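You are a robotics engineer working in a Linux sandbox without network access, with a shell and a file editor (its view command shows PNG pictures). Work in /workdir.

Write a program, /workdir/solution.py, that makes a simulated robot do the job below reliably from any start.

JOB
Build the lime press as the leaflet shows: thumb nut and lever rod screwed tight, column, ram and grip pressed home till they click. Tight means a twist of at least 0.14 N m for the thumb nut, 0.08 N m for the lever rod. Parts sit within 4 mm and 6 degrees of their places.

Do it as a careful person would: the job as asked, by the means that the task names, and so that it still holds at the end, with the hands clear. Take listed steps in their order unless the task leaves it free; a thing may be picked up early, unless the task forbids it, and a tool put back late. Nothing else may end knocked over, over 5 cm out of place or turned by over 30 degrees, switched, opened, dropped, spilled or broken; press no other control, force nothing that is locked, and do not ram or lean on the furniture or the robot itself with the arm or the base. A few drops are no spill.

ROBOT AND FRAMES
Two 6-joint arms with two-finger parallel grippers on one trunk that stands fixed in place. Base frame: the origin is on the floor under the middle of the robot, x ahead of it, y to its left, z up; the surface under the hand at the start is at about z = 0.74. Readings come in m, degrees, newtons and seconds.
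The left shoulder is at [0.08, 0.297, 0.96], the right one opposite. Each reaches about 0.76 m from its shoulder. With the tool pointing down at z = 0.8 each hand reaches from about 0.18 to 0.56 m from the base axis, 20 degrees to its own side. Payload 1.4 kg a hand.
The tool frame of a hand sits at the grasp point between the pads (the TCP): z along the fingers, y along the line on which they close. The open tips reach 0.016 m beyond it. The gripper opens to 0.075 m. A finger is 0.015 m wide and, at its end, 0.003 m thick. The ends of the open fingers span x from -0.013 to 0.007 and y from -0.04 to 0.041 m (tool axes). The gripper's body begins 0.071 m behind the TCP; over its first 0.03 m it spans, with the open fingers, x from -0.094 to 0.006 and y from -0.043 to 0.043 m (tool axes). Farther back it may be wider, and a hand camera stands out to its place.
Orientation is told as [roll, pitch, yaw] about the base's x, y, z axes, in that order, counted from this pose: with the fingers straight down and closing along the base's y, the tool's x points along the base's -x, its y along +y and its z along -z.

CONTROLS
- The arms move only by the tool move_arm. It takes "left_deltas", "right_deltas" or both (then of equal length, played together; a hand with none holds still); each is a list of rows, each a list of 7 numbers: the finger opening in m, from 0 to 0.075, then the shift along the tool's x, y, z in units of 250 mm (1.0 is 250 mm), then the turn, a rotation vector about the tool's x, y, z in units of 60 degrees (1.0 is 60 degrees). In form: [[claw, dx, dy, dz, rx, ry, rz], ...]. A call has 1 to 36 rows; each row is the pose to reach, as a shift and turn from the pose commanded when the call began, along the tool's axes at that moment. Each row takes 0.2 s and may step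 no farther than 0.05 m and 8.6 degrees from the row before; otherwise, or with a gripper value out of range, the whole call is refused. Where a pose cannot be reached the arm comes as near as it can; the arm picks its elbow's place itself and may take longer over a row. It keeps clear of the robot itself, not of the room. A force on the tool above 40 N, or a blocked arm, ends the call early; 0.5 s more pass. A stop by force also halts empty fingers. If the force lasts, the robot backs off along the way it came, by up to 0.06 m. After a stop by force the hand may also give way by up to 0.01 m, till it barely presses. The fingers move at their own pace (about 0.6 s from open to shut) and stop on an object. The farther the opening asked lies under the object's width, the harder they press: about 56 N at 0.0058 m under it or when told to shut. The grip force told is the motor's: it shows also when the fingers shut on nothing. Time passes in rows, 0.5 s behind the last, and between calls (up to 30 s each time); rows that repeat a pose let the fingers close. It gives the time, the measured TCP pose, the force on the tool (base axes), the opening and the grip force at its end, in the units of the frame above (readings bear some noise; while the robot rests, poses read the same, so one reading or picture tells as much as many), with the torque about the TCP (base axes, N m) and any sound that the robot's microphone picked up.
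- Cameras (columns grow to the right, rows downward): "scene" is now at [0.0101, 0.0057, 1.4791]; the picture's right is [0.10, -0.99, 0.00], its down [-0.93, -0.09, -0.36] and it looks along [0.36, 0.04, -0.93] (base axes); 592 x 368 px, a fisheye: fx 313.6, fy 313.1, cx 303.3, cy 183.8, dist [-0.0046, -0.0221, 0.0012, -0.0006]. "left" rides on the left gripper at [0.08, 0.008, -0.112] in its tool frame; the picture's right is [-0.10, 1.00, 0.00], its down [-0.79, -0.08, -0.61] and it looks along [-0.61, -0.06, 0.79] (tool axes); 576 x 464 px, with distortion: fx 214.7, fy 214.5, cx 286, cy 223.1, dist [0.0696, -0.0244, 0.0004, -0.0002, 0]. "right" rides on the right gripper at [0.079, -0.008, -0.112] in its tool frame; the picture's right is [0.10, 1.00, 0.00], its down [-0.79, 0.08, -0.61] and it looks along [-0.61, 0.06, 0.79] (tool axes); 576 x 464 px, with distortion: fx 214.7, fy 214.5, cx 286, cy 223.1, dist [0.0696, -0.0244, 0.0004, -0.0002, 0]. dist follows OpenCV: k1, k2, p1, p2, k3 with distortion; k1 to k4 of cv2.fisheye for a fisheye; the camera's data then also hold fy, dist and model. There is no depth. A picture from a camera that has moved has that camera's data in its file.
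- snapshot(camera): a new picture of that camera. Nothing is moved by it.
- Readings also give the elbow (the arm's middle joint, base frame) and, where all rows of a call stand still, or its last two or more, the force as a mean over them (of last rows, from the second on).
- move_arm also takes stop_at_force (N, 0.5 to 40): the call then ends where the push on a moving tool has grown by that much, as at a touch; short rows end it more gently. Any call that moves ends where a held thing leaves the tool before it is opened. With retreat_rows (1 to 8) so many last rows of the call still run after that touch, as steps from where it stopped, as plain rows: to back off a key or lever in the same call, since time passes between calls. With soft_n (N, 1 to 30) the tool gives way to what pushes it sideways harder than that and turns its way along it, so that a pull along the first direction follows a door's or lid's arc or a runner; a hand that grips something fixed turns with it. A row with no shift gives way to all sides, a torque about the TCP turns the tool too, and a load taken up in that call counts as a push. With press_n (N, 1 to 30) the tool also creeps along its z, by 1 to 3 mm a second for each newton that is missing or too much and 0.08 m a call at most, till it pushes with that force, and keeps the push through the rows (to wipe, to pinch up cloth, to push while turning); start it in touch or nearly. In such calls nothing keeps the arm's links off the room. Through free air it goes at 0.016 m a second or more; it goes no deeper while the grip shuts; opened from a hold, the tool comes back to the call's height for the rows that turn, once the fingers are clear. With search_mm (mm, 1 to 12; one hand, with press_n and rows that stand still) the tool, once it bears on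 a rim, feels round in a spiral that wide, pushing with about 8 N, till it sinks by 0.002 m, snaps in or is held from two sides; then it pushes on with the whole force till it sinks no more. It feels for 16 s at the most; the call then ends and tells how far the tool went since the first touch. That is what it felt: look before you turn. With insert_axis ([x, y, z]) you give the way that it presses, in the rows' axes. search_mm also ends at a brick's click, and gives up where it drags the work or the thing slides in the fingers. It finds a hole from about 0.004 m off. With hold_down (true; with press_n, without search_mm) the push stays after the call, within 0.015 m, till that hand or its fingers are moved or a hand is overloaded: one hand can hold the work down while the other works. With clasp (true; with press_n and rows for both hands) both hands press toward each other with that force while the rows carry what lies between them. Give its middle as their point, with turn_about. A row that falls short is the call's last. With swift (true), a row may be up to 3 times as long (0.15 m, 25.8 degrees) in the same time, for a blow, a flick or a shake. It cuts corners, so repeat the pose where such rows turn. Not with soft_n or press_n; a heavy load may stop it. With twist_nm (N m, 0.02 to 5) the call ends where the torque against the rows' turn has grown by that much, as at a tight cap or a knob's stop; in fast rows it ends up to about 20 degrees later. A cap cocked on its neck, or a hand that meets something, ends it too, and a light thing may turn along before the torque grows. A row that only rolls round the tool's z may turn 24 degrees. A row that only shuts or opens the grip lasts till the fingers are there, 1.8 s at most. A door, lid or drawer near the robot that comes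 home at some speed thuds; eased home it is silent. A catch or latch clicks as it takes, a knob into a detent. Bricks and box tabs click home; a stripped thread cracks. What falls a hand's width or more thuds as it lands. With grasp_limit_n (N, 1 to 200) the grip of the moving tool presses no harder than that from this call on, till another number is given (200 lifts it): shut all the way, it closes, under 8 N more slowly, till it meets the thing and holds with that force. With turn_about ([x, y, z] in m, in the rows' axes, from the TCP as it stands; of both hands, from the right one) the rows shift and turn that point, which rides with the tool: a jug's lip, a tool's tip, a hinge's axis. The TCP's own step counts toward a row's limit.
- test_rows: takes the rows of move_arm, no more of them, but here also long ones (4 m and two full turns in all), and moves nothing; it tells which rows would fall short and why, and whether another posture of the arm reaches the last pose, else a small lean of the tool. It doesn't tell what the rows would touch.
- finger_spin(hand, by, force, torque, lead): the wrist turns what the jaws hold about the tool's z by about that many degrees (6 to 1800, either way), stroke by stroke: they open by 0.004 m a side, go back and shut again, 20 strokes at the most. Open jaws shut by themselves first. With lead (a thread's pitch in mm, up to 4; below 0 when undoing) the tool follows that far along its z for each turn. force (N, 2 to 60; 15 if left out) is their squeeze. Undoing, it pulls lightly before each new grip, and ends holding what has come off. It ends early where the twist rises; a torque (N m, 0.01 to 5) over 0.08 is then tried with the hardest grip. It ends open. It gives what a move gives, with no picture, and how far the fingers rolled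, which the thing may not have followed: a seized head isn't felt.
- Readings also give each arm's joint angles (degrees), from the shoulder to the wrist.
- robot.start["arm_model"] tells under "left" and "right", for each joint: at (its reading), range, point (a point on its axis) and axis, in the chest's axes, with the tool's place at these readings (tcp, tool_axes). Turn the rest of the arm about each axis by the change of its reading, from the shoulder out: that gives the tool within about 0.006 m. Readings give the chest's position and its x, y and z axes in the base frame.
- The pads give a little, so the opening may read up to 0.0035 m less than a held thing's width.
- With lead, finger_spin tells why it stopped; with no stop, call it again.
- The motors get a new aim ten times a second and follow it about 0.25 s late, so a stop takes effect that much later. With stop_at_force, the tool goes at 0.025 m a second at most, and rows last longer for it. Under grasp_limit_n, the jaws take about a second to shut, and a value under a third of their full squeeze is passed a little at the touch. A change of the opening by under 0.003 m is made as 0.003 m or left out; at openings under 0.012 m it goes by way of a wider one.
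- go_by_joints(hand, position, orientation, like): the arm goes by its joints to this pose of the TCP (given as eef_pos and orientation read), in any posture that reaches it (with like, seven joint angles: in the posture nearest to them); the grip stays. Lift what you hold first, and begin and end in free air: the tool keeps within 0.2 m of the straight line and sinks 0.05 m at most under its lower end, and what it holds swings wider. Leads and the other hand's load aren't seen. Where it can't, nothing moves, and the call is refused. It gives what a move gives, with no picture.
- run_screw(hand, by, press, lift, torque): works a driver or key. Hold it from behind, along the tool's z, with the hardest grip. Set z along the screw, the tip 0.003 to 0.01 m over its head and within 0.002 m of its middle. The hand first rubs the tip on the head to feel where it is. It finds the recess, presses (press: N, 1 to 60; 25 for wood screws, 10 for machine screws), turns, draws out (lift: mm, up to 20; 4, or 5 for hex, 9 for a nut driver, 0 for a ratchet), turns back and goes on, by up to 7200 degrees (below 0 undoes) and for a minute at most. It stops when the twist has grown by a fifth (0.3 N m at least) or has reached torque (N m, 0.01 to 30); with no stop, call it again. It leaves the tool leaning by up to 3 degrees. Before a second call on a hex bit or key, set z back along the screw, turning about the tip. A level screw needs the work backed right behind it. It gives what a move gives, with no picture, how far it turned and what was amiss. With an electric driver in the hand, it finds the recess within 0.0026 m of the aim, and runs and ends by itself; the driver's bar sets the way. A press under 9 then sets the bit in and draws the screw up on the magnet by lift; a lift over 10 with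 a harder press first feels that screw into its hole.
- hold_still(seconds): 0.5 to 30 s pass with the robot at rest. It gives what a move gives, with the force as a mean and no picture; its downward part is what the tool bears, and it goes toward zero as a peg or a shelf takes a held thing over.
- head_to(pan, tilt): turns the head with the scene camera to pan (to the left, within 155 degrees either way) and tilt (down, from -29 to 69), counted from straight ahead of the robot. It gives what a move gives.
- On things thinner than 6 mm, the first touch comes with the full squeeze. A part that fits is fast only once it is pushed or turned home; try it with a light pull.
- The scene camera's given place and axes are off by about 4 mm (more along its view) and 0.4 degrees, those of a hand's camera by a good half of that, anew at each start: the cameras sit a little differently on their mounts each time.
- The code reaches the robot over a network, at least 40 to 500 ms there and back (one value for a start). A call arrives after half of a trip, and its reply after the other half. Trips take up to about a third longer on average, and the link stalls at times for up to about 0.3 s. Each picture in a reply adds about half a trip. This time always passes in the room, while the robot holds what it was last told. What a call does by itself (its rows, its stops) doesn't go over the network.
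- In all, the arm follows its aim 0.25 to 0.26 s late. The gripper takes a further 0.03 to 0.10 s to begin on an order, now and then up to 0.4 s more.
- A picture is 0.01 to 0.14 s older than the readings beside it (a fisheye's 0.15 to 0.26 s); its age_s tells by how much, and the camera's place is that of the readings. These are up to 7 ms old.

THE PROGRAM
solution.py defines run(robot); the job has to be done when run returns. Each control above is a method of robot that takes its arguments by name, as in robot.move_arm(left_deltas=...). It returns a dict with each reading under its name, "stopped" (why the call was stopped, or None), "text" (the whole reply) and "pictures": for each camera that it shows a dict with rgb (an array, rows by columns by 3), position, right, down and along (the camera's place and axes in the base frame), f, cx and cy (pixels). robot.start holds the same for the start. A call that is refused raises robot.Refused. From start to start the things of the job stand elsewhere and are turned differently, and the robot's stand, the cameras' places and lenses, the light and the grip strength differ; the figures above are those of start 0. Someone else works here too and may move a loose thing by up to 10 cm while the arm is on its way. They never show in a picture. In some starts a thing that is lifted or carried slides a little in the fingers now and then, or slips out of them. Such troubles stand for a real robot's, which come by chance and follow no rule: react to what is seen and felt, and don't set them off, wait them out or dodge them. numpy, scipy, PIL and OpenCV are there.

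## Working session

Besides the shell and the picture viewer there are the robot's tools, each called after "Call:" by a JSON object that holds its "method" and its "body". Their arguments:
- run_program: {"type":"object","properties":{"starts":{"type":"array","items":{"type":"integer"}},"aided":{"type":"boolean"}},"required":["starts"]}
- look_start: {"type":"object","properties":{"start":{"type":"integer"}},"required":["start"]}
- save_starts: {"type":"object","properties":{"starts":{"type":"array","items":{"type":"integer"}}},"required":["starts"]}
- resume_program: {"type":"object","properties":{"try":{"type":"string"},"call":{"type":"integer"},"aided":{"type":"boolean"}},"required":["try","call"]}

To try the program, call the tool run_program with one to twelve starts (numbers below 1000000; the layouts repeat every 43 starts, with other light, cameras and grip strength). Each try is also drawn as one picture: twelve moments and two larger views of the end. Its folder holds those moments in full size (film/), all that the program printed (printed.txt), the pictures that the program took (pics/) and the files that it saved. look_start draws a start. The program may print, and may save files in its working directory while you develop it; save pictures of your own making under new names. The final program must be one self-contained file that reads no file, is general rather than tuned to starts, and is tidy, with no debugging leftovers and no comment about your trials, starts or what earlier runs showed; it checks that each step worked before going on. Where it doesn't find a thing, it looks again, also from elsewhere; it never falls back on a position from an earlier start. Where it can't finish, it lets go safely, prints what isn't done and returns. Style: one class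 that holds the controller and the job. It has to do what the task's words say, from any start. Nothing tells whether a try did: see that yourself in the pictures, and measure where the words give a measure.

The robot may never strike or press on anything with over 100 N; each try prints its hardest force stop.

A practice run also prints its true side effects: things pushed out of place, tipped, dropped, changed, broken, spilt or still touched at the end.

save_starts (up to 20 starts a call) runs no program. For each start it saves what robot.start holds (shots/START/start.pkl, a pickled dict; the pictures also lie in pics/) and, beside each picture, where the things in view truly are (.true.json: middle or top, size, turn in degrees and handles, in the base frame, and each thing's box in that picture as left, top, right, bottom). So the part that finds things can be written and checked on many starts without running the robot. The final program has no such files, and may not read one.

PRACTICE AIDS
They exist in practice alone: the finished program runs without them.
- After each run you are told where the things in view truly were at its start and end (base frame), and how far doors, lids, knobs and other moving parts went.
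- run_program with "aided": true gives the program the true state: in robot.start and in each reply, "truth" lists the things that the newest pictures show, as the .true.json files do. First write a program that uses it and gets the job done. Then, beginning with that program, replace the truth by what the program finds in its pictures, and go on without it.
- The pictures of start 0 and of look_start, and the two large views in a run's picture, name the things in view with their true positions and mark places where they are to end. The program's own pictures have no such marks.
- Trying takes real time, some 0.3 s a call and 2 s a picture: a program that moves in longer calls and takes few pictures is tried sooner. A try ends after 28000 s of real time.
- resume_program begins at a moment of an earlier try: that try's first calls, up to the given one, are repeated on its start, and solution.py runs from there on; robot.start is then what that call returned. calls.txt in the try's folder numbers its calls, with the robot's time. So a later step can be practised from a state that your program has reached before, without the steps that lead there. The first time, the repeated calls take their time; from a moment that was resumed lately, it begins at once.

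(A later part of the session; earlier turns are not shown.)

Call:
{"method": "run_program", "body": {"starts": [45,48,51,55,56,59,60,4,6,7,10,11], "aided": true}}

```text
start 45: the program ran to its end; ended at 1172 s after 458 calls; force stops 0; side effects: none; picture: runs/028_start45/film.png
truly, at the start (base frame, m): juice cup middle [0.301, -0.065, 0.767], turned -22.0 degrees; ring arm middle [0.298, 0.159, 0.757], turned -167.0 degrees; funnel middle [0.509, -0.318, 0.784], turned -94.0 degrees; strainer cone middle [0.299, 0.035, 0.752], turned -71.0 degrees; pressing dome middle [0.388, -0.305, 0.76], turned 80.0 degrees; spacer sleeve middle [0.35, 0.298, 0.759], turned 86.0 degrees; gear head middle [0.473, 0.148, 0.756], turned -164.0 degrees; square column middle [0.514, -0.252, 0.853], turned -94.0 degrees; thumb nut middle [0.302, -0.141, 0.749], turned -48.0 degrees; ram middle [0.505, -0.372, 0.797], turned -94.0 degrees; lever rod middle [0.502, -0.412, 0.803], turned -94.0 degrees; lever grip middle [0.281, -0.416, 0.752], turned -137.0 degrees; press base middle [0.445, -0.07, 0.764], turned -90.0 degrees; parts holder middle [0.509, -0.324, 0.767], turned -94.0 degrees
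truly, at the end (base frame, m): juice cup middle [0.419, -0.07, 0.787], turned 112.0 degrees; ring arm middle [0.449, -0.07, 0.856], turned -90.0 degrees; strainer cone middle [0.419, -0.069, 0.867], turned -28.0 degrees; pressing dome middle [0.418, -0.071, 0.878], turned 2.0 degrees; spacer sleeve middle [0.495, -0.07, 0.893], turned -180.0 degrees; gear head middle [0.331, 0.125, 0.756], turned -41.0 degrees; square column middle [0.495, -0.07, 0.859], turned -90.0 degrees; thumb nut middle [0.302, -0.141, 0.749], turned -48.0 degrees; ram middle [0.505, -0.372, 0.797], turned -94.0 degrees; lever rod middle [0.502, -0.412, 0.803], turned -94.0 degrees; lever grip middle [0.281, -0.416, 0.752], turned -137.0 degrees; crank middle [0.499, 0.518, 0.762], turned -82.0 degrees; bearing block middle [0.5, 0.625, 0.752], turned -84.0 degrees; bearing block middle [0.5, 0.68, 0.752], turned -96.0 degrees
Trouble: the fingers missed the gear head
Trouble: the fingers missed the gear head
Trouble: the fingers missed the gear head
Trouble: the fingers missed the gear head
Trouble: the fingers missed the gear head
Trouble: the fingers missed the gear head
Trouble: the fingers missed the gear head
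Trouble: the fingers missed the gear head
Giving up, because the fingers missed the gear head. Not fitted: gear head, nut, ram, rod, grip
built 7

start 48: the program ran to its end; ended at 1318 s after 473 calls; force stops 0; side effects: none; picture: runs/028_start48/film.png
truly, at the start (base frame, m): juice cup middle [0.365, 0.2, 0.767], turned 155.0 degrees; ring arm middle [0.497, 0.173, 0.757], turned 99.0 degrees; funnel middle [0.415, -0.234, 0.784], turned -73.0 degrees; strainer cone middle [0.265, 0.254, 0.752], turned 76.0 degrees; pressing dome middle [0.55, -0.318, 0.76], turned 85.0 degrees; spacer sleeve middle [0.264, -0.066, 0.759], turned -79.0 degrees; gear head middle [0.393, 0.364, 0.756], turned -175.0 degrees; square column middle [0.396, -0.171, 0.853], turned -73.0 degrees; thumb nut middle [0.286, 0.152, 0.749], turned -18.0 degrees; ram middle [0.431, -0.286, 0.797], turned -73.0 degrees; lever rod middle [0.442, -0.324, 0.803], turned -73.0 degrees; lever grip middle [0.548, -0.171, 0.752], turned 33.0 degrees; parts holder middle [0.417, -0.24, 0.767], turned -73.0 degrees; press base middle [0.445, -0.02, 0.764], turned -90.0 degrees; crank middle [0.499, 0.568, 0.762], turned -82.0 degrees
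truly, at the end (base frame, m): juice cup middle [0.42, -0.02, 0.787], turned 65.0 degrees; ring arm middle [0.449, -0.02, 0.856], turned -90.0 degrees; funnel middle [0.42, -0.021, 0.841], turned -149.0 degrees; strainer cone middle [0.419, -0.02, 0.867], turned 151.0 degrees; pressing dome middle [0.418, -0.021, 0.878], turned 100.0 degrees; spacer sleeve middle [0.495, -0.02, 0.893], turned -179.0 degrees; gear head middle [0.265, -0.012, 0.756], turned 29.0 degrees; square column middle [0.495, -0.02, 0.859], turned -89.0 degrees; thumb nut middle [0.286, 0.152, 0.749], turned -18.0 degrees; ram middle [0.43, -0.286, 0.797], turned -73.0 degrees; lever rod middle [0.442, -0.324, 0.803], turned -73.0 degrees; lever grip middle [0.548, -0.171, 0.752], turned 33.0 degrees; crank middle [0.499, 0.568, 0.762], turned -82.0 degrees; bearing block middle [0.5, 0.675, 0.752], turned -84.0 degrees
Trouble: the fingers missed the gear head
Trouble: the fingers missed the gear head
Trouble: the fingers missed the gear head
Trouble: the fingers missed the gear head
Trouble: the fingers missed the gear head
Trouble: the fingers missed the gear head
Trouble: the left arm fell short: stopped in row 7 (left hand): the held thing left the tool; the commanded pose is now the measured one
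Trouble: the fingers missed the gear head
Giving up, because the fingers missed the gear head. Not fitted: gear head, nut, ram, rod, grip
built 7

start 51: the program ran to its end; ended at 1217 s after 522 calls; force stops 0; side effects: none; picture: runs/028_start51/film.png
truly, at the start (base frame, m): juice cup middle [0.324, 0.086, 0.767], turned 10.0 degrees; ring arm middle [0.671, 0.323, 0.757], turned -27.0 degrees; funnel middle [0.563, -0.131, 0.784], turned -111.0 degrees; strainer cone middle [0.485, 0.419, 0.752], turned 43.0 degrees; pressing dome middle [0.43, -0.231, 0.76], turned 24.0 degrees; spacer sleeve middle [0.643, 0.099, 0.759], turned -35.0 degrees; gear head middle [0.437, 0.255, 0.756], turned 12.0 degrees; square column middle [0.587, -0.069, 0.853], turned -111.0 degrees; thumb nut middle [0.338, 0.19, 0.749], turned -135.0 degrees; ram middle [0.544, -0.181, 0.797], turned -111.0 degrees; lever rod middle [0.53, -0.219, 0.803], turned -111.0 degrees; lever grip middle [0.315, -0.129, 0.752], turned 19.0 degrees; press base middle [0.495, 0.08, 0.764], turned -90.0 degrees; parts holder middle [0.561, -0.136, 0.767], turned -111.0 degrees
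truly, at the end (base frame, m): juice cup middle [0.469, 0.08, 0.787], turned -18.0 degrees; ring arm middle [0.499, 0.08, 0.856], turned -90.0 degrees; funnel middle [0.471, 0.08, 0.841], turned -178.0 degrees; strainer cone middle [0.47, 0.079, 0.867], turned -50.0 degrees; pressing dome middle [0.468, 0.079, 0.878], turned 10.0 degrees; spacer sleeve middle [0.545, 0.08, 0.893], turned 0.0 degrees; gear head middle [0.441, 0.299, 0.756], turned -134.0 degrees; square column middle [0.545, 0.08, 0.859], turned -90.0 degrees; thumb nut middle [0.338, 0.19, 0.749], turned -135.0 degrees; ram middle [0.544, -0.181, 0.797], turned -111.0 degrees; lever rod middle [0.53, -0.219, 0.803], turned -111.0 degrees; lever grip middle [0.315, -0.129, 0.752], turned 19.0 degrees
Trouble: the fingers missed the gear head
Trouble: the fingers missed the gear head
Trouble: the fingers missed the gear head
Trouble: the fingers missed the gear head
Trouble: the fingers missed the gear head
Trouble: the fingers missed the gear head
Trouble: the fingers missed the gear head
Trouble: the fingers missed the gear head
Giving up, because the fingers missed the gear head. Not fitted: gear head, nut, ram, rod, grip
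built 7

start 55: the program ran to its end; ended at 1523 s after 671 calls; force stops 0; side effects: none; picture: runs/028_start55/film.png
truly, at the start (base frame, m): juice cup middle [0.227, 0.141, 0.767], turned -70.0 degrees; ring arm middle [0.606, 0.369, 0.757], turned 80.0 degrees; funnel middle [0.457, -0.151, 0.784], turned -88.0 degrees; strainer cone middle [0.264, 0.351, 0.752], turned 83.0 degrees; pressing dome middle [0.351, -0.209, 0.76], turned 128.0 degrees; spacer sleeve middle [0.468, 0.296, 0.759], turned 96.0 degrees; gear head middle [0.34, 0.483, 0.756], turned -178.0 degrees; square column middle [0.456, -0.085, 0.853], turned -88.0 degrees; thumb nut middle [0.536, 0.143, 0.749], turned -96.0 degrees; ram middle [0.459, -0.205, 0.797], turned -88.0 degrees; lever rod middle [0.46, -0.245, 0.803], turned -88.0 degrees; lever grip middle [0.358, -0.038, 0.752], turned -101.0 degrees; parts holder middle [0.458, -0.157, 0.767], turned -88.0 degrees; press base middle [0.395, 0.13, 0.764], turned -90.0 degrees
truly, at the end (base frame, m): juice cup middle [0.369, 0.13, 0.787], turned 105.0 degrees; ring arm middle [0.399, 0.13, 0.856], turned -90.0 degrees; funnel middle [0.37, 0.13, 0.841], turned -46.0 degrees; strainer cone middle [0.369, 0.13, 0.867], turned 143.0 degrees; pressing dome middle [0.371, 0.13, 0.878], turned -157.0 degrees; gear head middle [0.409, 0.119, 0.927], turned -90.0 degrees; square column middle [0.445, 0.13, 0.859], turned -90.0 degrees; thumb nut middle [0.445, 0.13, 0.953], turned -10.0 degrees; ram middle [0.37, 0.13, 0.929], turned 2.0 degrees; lever rod middle [0.404, 0.104, 0.973], turned 15.0 degrees; lever grip middle [0.403, 0.104, 1.007], turned -162.0 degrees; crank middle [0.449, 0.718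, 0.762], turned -82.0 degrees
Trouble: the cup does not sit in its place
Trouble: the fingers missed the gear head
Trouble: the gear head is not where it was
built 12

start 56: the program ran to its end; ended at 645 s after 229 calls; force stops 0; side effects: none; picture: runs/028_start56/film.png
truly, at the start (base frame, m): juice cup middle [0.447, 0.161, 0.767], turned 158.0 degrees; ring arm middle [0.469, 0.295, 0.757], turned 8.0 degrees; funnel middle [0.457, -0.277, 0.784], turned -89.0 degrees; strainer cone middle [0.219, 0.205, 0.752], turned 53.0 degrees; pressing dome middle [0.612, -0.348, 0.76], turned 115.0 degrees; spacer sleeve middle [0.298, 0.163, 0.759], turned 43.0 degrees; gear head middle [0.221, 0.059, 0.756], turned -78.0 degrees; square column middle [0.456, -0.211, 0.853], turned -89.0 degrees; thumb nut middle [0.299, -0.177, 0.749], turned 127.0 degrees; ram middle [0.459, -0.331, 0.797], turned -89.0 degrees; lever rod middle [0.46, -0.371, 0.803], turned -89.0 degrees; lever grip middle [0.605, -0.229, 0.752], turned -105.0 degrees; press base middle [0.395, -0.02, 0.764], turned -90.0 degrees; parts holder middle [0.458, -0.283, 0.767], turned -89.0 degrees; leaflet middle [0.712, 0.055, 0.873], turned -79.0 degrees
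truly, at the end (base frame, m): juice cup middle [0.369, -0.02, 0.787], turned 101.0 degrees; ring arm middle [0.399, -0.02, 0.856], turned -90.0 degrees; funnel middle [0.37, -0.02, 0.841], turned -1.0 degrees; strainer cone middle [0.219, 0.205, 0.752], turned 53.0 degrees; pressing dome middle [0.612, -0.348, 0.76], turned 115.0 degrees; spacer sleeve middle [0.298, 0.163, 0.759], turned 43.0 degrees; gear head middle [0.221, 0.059, 0.756], turned -78.0 degrees; square column middle [0.445, -0.02, 0.859], turned -90.0 degrees; thumb nut middle [0.299, -0.177, 0.749], turned 127.0 degrees; ram middle [0.459, -0.331, 0.797], turned -88.0 degrees; lever rod middle [0.46, -0.371, 0.803], turned -88.0 degrees; lever grip middle [0.605, -0.229, 0.752], turned -105.0 degrees; crank middle [0.449, 0.568, 0.762], turned -82.0 degrees; bearing block middle [0.45, 0.675, 0.752], turned -84.0 degrees; bearing block middle [0.45, 0.73, 0.752], turned -96.0 degrees
Trouble: the right arm fell short: stopped in row 6 (right hand): the held thing left the tool; the commanded pose is now the measured one
Trouble: the right arm fell short: a pose was out of reach
Trouble: the right arm fell short: a pose was out of reach
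Trouble: the left arm fell short: a pose was out of reach
Trouble: the right arm fell short: a pose was out of reach
Trouble: the left arm fell short: a pose was out of reach
Trouble: it found no way there; nothing moved
Trouble: it found no way there; nothing moved
Trouble: it found no way there; nothing moved
Giving up, because it found no way there; nothing moved. Not fitted: strainer, dome, sleeve, gear head, nut, ram, rod, grip
built 4

start 59: the program ran to its end; ended at 1051 s after 440 calls; force stops 0; side effects: none; picture: runs/028_start59/film.png
truly, at the start (base frame, m): juice cup middle [0.22, -0.124, 0.767], turned -19.0 degrees; ring arm middle [0.485, 0.151, 0.757], turned -112.0 degrees; funnel middle [0.427, -0.238, 0.784], turned -78.0 degrees; strainer cone middle [0.23, 0.307, 0.752], turned 21.0 degrees; pressing dome middle [0.587, -0.271, 0.76], turned -168.0 degrees; spacer sleeve middle [0.367, 0.219, 0.759], turned 52.0 degrees; gear head middle [0.266, 0.103, 0.756], turned 107.0 degrees; square column middle [0.413, -0.174, 0.853], turned -78.0 degrees; thumb nut middle [0.225, 0.028, 0.749], turned -164.0 degrees; ram middle [0.439, -0.291, 0.797], turned -78.0 degrees; lever rod middle [0.447, -0.33, 0.803], turned -78.0 degrees; lever grip middle [0.31, -0.198, 0.752], turned 79.0 degrees; press base middle [0.395, -0.02, 0.764], turned -90.0 degrees; parts holder middle [0.428, -0.244, 0.767], turned -78.0 degrees
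truly, at the end (base frame, m): juice cup middle [0.369, -0.019, 0.787], turned 42.0 degrees; ring arm middle [0.399, -0.02, 0.856], turned -90.0 degrees; funnel middle [0.37, -0.02, 0.841], turned -1.0 degrees; strainer cone middle [0.369, -0.02, 0.867], turned -85.0 degrees; pressing dome middle [0.368, -0.019, 0.878], turned -32.0 degrees; spacer sleeve middle [0.445, -0.02, 0.893], turned 0.0 degrees; gear head middle [0.261, 0.114, 0.756], turned 112.0 degrees; square column middle [0.445, -0.02, 0.859], turned -90.0 degrees; thumb nut middle [0.225, 0.028, 0.749], turned -164.0 degrees; ram middle [0.438, -0.291, 0.797], turned -77.0 degrees; lever rod middle [0.447, -0.33, 0.803], turned -77.0 degrees; lever grip middle [0.31, -0.198, 0.752], turned 79.0 degrees; crank middle [0.449, 0.568, 0.762], turned -82.0 degrees; bearing block middle [0.45, 0.675, 0.752], turned -84.0 degrees; bearing block middle [0.45, 0.73, 0.752], turned -96.0 degrees; steel comb middle [0.549, 0.553, 0.781], turned -90.0 degrees
Trouble: the cup does not sit in its place
Trouble: the fingers missed the gear head
Trouble: the fingers missed the gear head
Trouble: the fingers missed the gear head
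Trouble: the fingers missed the gear head
Trouble: the fingers missed the gear head
Trouble: the fingers missed the gear head
Trouble: the fingers missed the gear head
Trouble: the fingers missed the gear head
Giving up, because the fingers missed the gear head. Not fitted: gear head, nut, ram, rod, grip
built 7

start 60: the program ran to its end; ended at 1404 s after 644 calls; force stops 0; side effects: none; picture: runs/028_start60/film.png
truly, at the start (base frame, m): juice cup middle [0.265, 0.018, 0.767], turned 76.0 degrees; ring arm middle [0.302, 0.205, 0.757], turned 45.0 degrees; funnel middle [0.496, -0.257, 0.784], turned -90.0 degrees; strainer cone middle [0.272, -0.146, 0.752], turned 86.0 degrees; pressing dome middle [0.258, -0.319, 0.76], turned 135.0 degrees; spacer sleeve middle [0.582, -0.013, 0.759], turned -98.0 degrees; gear head middle [0.463, 0.182, 0.756], turned 163.0 degrees; square column middle [0.496, -0.191, 0.853], turned -90.0 degrees; thumb nut middle [0.346, -0.177, 0.749], turned -18.0 degrees; ram middle [0.497, -0.311, 0.797], turned -90.0 degrees; lever rod middle [0.497, -0.351, 0.803], turned -90.0 degrees; lever grip middle [0.395, -0.31, 0.752], turned 48.0 degrees; press base middle [0.445, -0.02, 0.764], turned -90.0 degrees; parts holder middle [0.496, -0.263, 0.767], turned -90.0 degrees
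truly, at the end (base frame, m): juice cup middle [0.419, -0.02, 0.787], turned -13.0 degrees; ring arm middle [0.449, -0.02, 0.856], turned -90.0 degrees; strainer cone middle [0.42, -0.019, 0.867], turned -169.0 degrees; pressing dome middle [0.421, -0.019, 0.878], turned -44.0 degrees; spacer sleeve middle [0.495, -0.02, 0.893], turned 180.0 degrees; gear head middle [0.333, 0.175, 0.756], turned -44.0 degrees; square column middle [0.495, -0.02, 0.859], turned -90.0 degrees; thumb nut middle [0.346, -0.177, 0.749], turned -18.0 degrees; ram middle [0.496, -0.311, 0.797], turned -90.0 degrees; lever rod middle [0.497, -0.351, 0.803], turned -90.0 degrees; lever grip middle [0.395, -0.31, 0.752], turned 48.0 degrees; crank middle [0.499, 0.568, 0.762], turned -82.0 degrees; bearing block middle [0.5, 0.675, 0.752], turned -84.0 degrees; bearing block middle [0.5, 0.73, 0.752], turned -96.0 degrees
Trouble: the strainer does not find its way in
Trouble: the fingers missed the gear head
Trouble: the fingers missed the gear head
Trouble: the fingers missed the gear head
Trouble: the fingers missed the gear head
Trouble: the fingers missed the gear head
Trouble: the fingers missed the gear head
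Trouble: the fingers missed the gear head
Trouble: the fingers missed the gear head
Giving up, because the fingers missed the gear head. Not fitted: gear head, nut, ram, rod, grip
built 7

start 4: the program ran to its end; ended at 2018 s after 765 calls; force stops 0; side effects: none; picture: runs/028_start4/film.png
truly, at the start (base frame, m): juice cup middle [0.516, 0.208, 0.767], turned -164.0 degrees; ring arm middle [0.519, 0.344, 0.757], turned 117.0 degrees; funnel middle [0.455, -0.13, 0.784], turned -94.0 degrees; strainer cone middle [0.277, 0.281, 0.752], turned 170.0 degrees; pressing dome middle [0.26, -0.028, 0.76], turned 32.0 degrees; spacer sleeve middle [0.299, 0.197, 0.759], turned -109.0 degrees; gear head middle [0.375, 0.342, 0.756], turned 0.0 degrees; square column middle [0.459, -0.064, 0.853], turned -94.0 degrees; thumb nut middle [0.373, -0.244, 0.749], turned -149.0 degrees; ram middle [0.452, -0.184, 0.797], turned -94.0 degrees; lever rod middle [0.45, -0.224, 0.803], turned -94.0 degrees; lever grip middle [0.365, -0.088, 0.752], turned -7.0 degrees; press base middle [0.395, 0.08, 0.764], turned -90.0 degrees; parts holder middle [0.455, -0.136, 0.767], turned -94.0 degrees; crank middle [0.449, 0.668, 0.762], turned -82.0 degrees
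truly, at the end (base frame, m): juice cup middle [0.369, 0.08, 0.787], turned 166.0 degrees; ring arm middle [0.399, 0.081, 0.856], turned -91.0 degrees; strainer cone middle [0.37, 0.081, 0.867], turned 96.0 degrees; pressing dome middle [0.371, 0.081, 0.878], turned -74.0 degrees; gear head middle [0.409, 0.07, 0.927], turned -91.0 degrees; thumb nut middle [0.445, 0.08, 0.953], turned -114.0 degrees; ram middle [0.37, 0.08, 0.929], turned -151.0 degrees; lever rod middle [0.403, 0.055, 0.973], turned -135.0 degrees; lever grip middle [0.402, 0.055, 1.007], turned 79.0 degrees; crank middle [0.449, 0.668, 0.762], turned -82.0 degrees; bearing block middle [0.45, 0.775, 0.752], turned -84.0 degrees
Trouble: the fingers missed the gear head
Trouble: the fingers missed the gear head
Trouble: the fingers missed the gear head
Trouble: the fingers missed the gear head
built 12

start 6: the program ran to its end; ended at 1294 s after 488 calls; force stops 0; side effects: none; picture: runs/028_start6/film.png
truly, at the start (base frame, m): juice cup middle [0.214, 0.119, 0.767], turned 52.0 degrees; ring arm middle [0.522, 0.335, 0.757], turned 178.0 degrees; funnel middle [0.485, -0.079, 0.784], turned -87.0 degrees; strainer cone middle [0.243, 0.284, 0.752], turned -125.0 degrees; pressing dome middle [0.262, -0.048, 0.76], turned 64.0 degrees; spacer sleeve middle [0.336, 0.243, 0.759], turned 32.0 degrees; gear head middle [0.385, 0.425, 0.756], turned 1.0 degrees; square column middle [0.482, -0.014, 0.853], turned -87.0 degrees; thumb nut middle [0.523, 0.06, 0.749], turned -11.0 degrees; ram middle [0.488, -0.133, 0.797], turned -87.0 degrees; lever rod middle [0.49, -0.173, 0.803], turned -87.0 degrees; lever grip middle [0.392, -0.025, 0.752], turned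 137.0 degrees; press base middle [0.395, 0.13, 0.764], turned -90.0 degrees; parts holder middle [0.485, -0.085, 0.767], turned -87.0 degrees
truly, at the end (base frame, m): juice cup middle [0.369, 0.13, 0.787], turned -98.0 degrees; ring arm middle [0.399, 0.13, 0.856], turned -90.0 degrees; funnel middle [0.37, 0.131, 0.841], turned -45.0 degrees; strainer cone middle [0.369, 0.131, 0.867], turned -55.0 degrees; pressing dome middle [0.37, 0.131, 0.878], turned 139.0 degrees; spacer sleeve middle [0.445, 0.13, 0.893], turned 0.0 degrees; gear head middle [0.374, 0.354, 0.756], turned -144.0 degrees; square column middle [0.445, 0.13, 0.859], turned -90.0 degrees; thumb nut middle [0.523, 0.06, 0.749], turned -11.0 degrees; ram middle [0.488, -0.133, 0.797], turned -87.0 degrees; lever rod middle [0.49, -0.173, 0.803], turned -87.0 degrees; lever grip middle [0.392, -0.025, 0.752], turned 137.0 degrees; crank middle [0.449, 0.718, 0.762], turned -82.0 degrees
Trouble: the left arm fell short: a pose was out of reach
Trouble: the left arm fell short: a pose was out of reach
Trouble: the left arm fell short: stopped in row 5 (left hand): the held thing left the tool; the commanded pose is now the measured one
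Trouble: the fingers missed the gear head
Trouble: the fingers missed the gear head
Trouble: the fingers missed the gear head
Trouble: the fingers missed the gear head
Trouble: the fingers missed the gear head
Trouble: the fingers missed the gear head
Trouble: the fingers missed the gear head
Trouble: the fingers missed the gear head
Giving up, because the fingers missed the gear head. Not fitted: gear head, nut, ram, rod, grip
built 7

start 7: the program ran to its end; ended at 1091 s after 297 calls; force stops 0; side effects: none; picture: runs/028_start7/film.png
truly, at the start (base frame, m): juice cup middle [0.338, 0.085, 0.767], turned -39.0 degrees; ring arm middle [0.508, 0.291, 0.757], turned 1.0 degrees; funnel middle [0.542, -0.162, 0.784], turned -98.0 degrees; strainer cone middle [0.599, 0.32, 0.752], turned -156.0 degrees; pressing dome middle [0.717, -0.228, 0.76], turned 36.0 degrees; spacer sleeve middle [0.316, 0.435, 0.759], turned -144.0 degrees; gear head middle [0.356, 0.306, 0.756], turned -113.0 degrees; square column middle [0.551, -0.096, 0.853], turned -98.0 degrees; thumb nut middle [0.433, 0.214, 0.749], turned -164.0 degrees; ram middle [0.534, -0.215, 0.797], turned -98.0 degrees; lever rod middle [0.529, -0.255, 0.803], turned -98.0 degrees; lever grip middle [0.356, -0.139, 0.752], turned 163.0 degrees; press base middle [0.495, 0.08, 0.764], turned -90.0 degrees; parts holder middle [0.541, -0.168, 0.767], turned -98.0 degrees
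truly, at the end (base frame, m): juice cup middle [0.338, 0.085, 0.767], turned -39.0 degrees; ring arm middle [0.508, 0.291, 0.757], turned 1.0 degrees; funnel middle [0.542, -0.162, 0.784], turned -98.0 degrees; strainer cone middle [0.599, 0.32, 0.752], turned -156.0 degrees; pressing dome middle [0.717, -0.228, 0.76], turned 36.0 degrees; spacer sleeve middle [0.316, 0.435, 0.759], turned -144.0 degrees; gear head middle [0.356, 0.306, 0.756], turned -113.0 degrees; square column middle [0.551, -0.096, 0.853], turned -98.0 degrees; thumb nut middle [0.433, 0.214, 0.749], turned -164.0 degrees; ram middle [0.534, -0.215, 0.797], turned -98.0 degrees; lever rod middle [0.529, -0.255, 0.803], turned -98.0 degrees; lever grip middle [0.356, -0.139, 0.752], turned 163.0 degrees
Trouble: the dome is nowhere to be seen
Trouble: the dome is nowhere to be seen
Trouble: the dome is nowhere to be seen
Trouble: the dome is nowhere to be seen
Trouble: the dome is nowhere to be seen
Trouble: the dome is nowhere to be seen
Trouble: the dome is nowhere to be seen
Trouble: the dome is nowhere to be seen
Giving up, because the dome is nowhere to be seen. Not fitted: column, cup, ring arm, funnel, strainer, dome, sleeve, gear head, nut, ram, rod, grip
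built 0

start 10: the program ran to its end; ended at 1122 s after 476 calls; force stops 0; side effects: none; picture: runs/028_start10/film.png
truly, at the start (base frame, m): juice cup middle [0.237, 0.116, 0.767], turned -71.0 degrees; ring arm middle [0.424, 0.119, 0.757], turned -84.0 degrees; funnel middle [0.49, -0.22, 0.784], turned -78.0 degrees; strainer cone middle [0.283, 0.259, 0.752], turned -21.0 degrees; pressing dome middle [0.377, -0.191, 0.76], turned -134.0 degrees; spacer sleeve middle [0.276, 0.19, 0.759], turned 69.0 degrees; gear head middle [0.423, 0.311, 0.756], turned 139.0 degrees; square column middle [0.476, -0.156, 0.853], turned -78.0 degrees; thumb nut middle [0.25, -0.068, 0.749], turned 104.0 degrees; ram middle [0.502, -0.273, 0.797], turned -78.0 degrees; lever rod middle [0.51, -0.312, 0.803], turned -78.0 degrees; lever grip middle [0.252, -0.327, 0.752], turned -23.0 degrees; press base middle [0.395, -0.02, 0.764], turned -90.0 degrees; parts holder middle [0.492, -0.226, 0.767], turned -78.0 degrees; crank middle [0.449, 0.568, 0.762], turned -82.0 degrees; leaflet middle [0.69, 0.041, 0.873], turned -91.0 degrees
truly, at the end (base frame, m): juice cup middle [0.37, -0.021, 0.787], turned -162.0 degrees; ring arm middle [0.399, -0.02, 0.856], turned -90.0 degrees; funnel middle [0.37, -0.019, 0.841], turned -29.0 degrees; strainer cone middle [0.368, -0.019, 0.867], turned -97.0 degrees; pressing dome middle [0.367, -0.02, 0.878], turned -120.0 degrees; spacer sleeve middle [0.445, -0.02, 0.893], turned 0.0 degrees; gear head middle [0.281, 0.179, 0.756], turned -10.0 degrees; square column middle [0.445, -0.02, 0.859], turned -90.0 degrees; thumb nut middle [0.25, -0.068, 0.749], turned 104.0 degrees; ram middle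 [0.502, -0.273, 0.797], turned -78.0 degrees; lever rod middle [0.51, -0.312, 0.803], turned -78.0 degrees; lever grip middle [0.252, -0.327, 0.752], turned -23.0 degrees; crank middle [0.449, 0.568, 0.762], turned -82.0 degrees; bearing block middle [0.45, 0.675, 0.752], turned -84.0 degrees; bearing block middle [0.45, 0.73, 0.752], turned -96.0 degrees; steel comb middle [0.549, 0.553, 0.781], turned -90.0 degrees
Trouble: the fingers missed the gear head
Trouble: the fingers missed the gear head
Trouble: the gear head is not where it was
Trouble: the fingers missed the gear head
Trouble: the fingers missed the gear head
Trouble: the fingers missed the gear head
Trouble: the fingers missed the gear head
Trouble: the fingers missed the gear head
Giving up, because the fingers missed the gear head. Not fitted: gear head, nut, ram, rod, grip
built 7

start 11: the program ran to its end; ended at 1655 s after 794 calls; force stops 0; side effects: none; picture: runs/028_start11/film.png
truly, at the start (base frame, m): juice cup middle [0.448, 0.171, 0.767], turned 78.0 degrees; ring arm middle [0.49, 0.267, 0.757], turned 78.0 degrees; funnel middle [0.465, -0.226, 0.784], turned -90.0 degrees; strainer cone middle [0.296, 0.275, 0.752], turned 82.0 degrees; pressing dome middle [0.613, -0.282, 0.76], turned 24.0 degrees; spacer sleeve middle [0.382, -0.131, 0.759], turned 166.0 degrees; gear head middle [0.38, 0.372, 0.756], turned 101.0 degrees; square column middle [0.465, -0.16, 0.853], turned -90.0 degrees; thumb nut middle [0.231, -0.093, 0.749], turned -150.0 degrees; ram middle [0.465, -0.28, 0.797], turned -90.0 degrees; lever rod middle [0.465, -0.32, 0.803], turned -90.0 degrees; lever grip middle [0.518, -0.075, 0.752], turned 179.0 degrees; parts holder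 middle [0.465, -0.232, 0.767], turned -90.0 degrees; press base middle [0.395, 0.03, 0.764], turned -90.0 degrees; crank middle [0.449, 0.618, 0.762], turned -82.0 degrees
truly, at the end (base frame, m): juice cup middle [0.37, 0.031, 0.787], turned 18.0 degrees; ring arm middle [0.399, 0.03, 0.856], turned -90.0 degrees; strainer cone middle [0.371, 0.03, 0.867], turned -18.0 degrees; pressing dome middle [0.371, 0.031, 0.878], turned 130.0 degrees; gear head middle [0.409, 0.02, 0.927], turned -90.0 degrees; square column middle [0.445, 0.03, 0.859], turned -90.0 degrees; thumb nut middle [0.445, 0.03, 0.953], turned -63.0 degrees; ram middle [0.37, 0.031, 0.929], turned -15.0 degrees; lever rod middle [0.404, 0.005, 0.973], turned -62.0 degrees; lever grip middle [0.403, 0.004, 1.007], turned -148.0 degrees; crank middle [0.449, 0.618, 0.762], turned -82.0 degrees; bearing block middle [0.45, 0.725, 0.752], turned -84.0 degrees; bearing block middle [0.45, 0.78, 0.752], turned -96.0 degrees; steel comb middle [0.549, 0.603, 0.781], turned -90.0 degrees
Trouble: the fingers missed the gear head
Trouble: the fingers missed the gear head
Trouble: the fingers missed the gear head
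built 12
```

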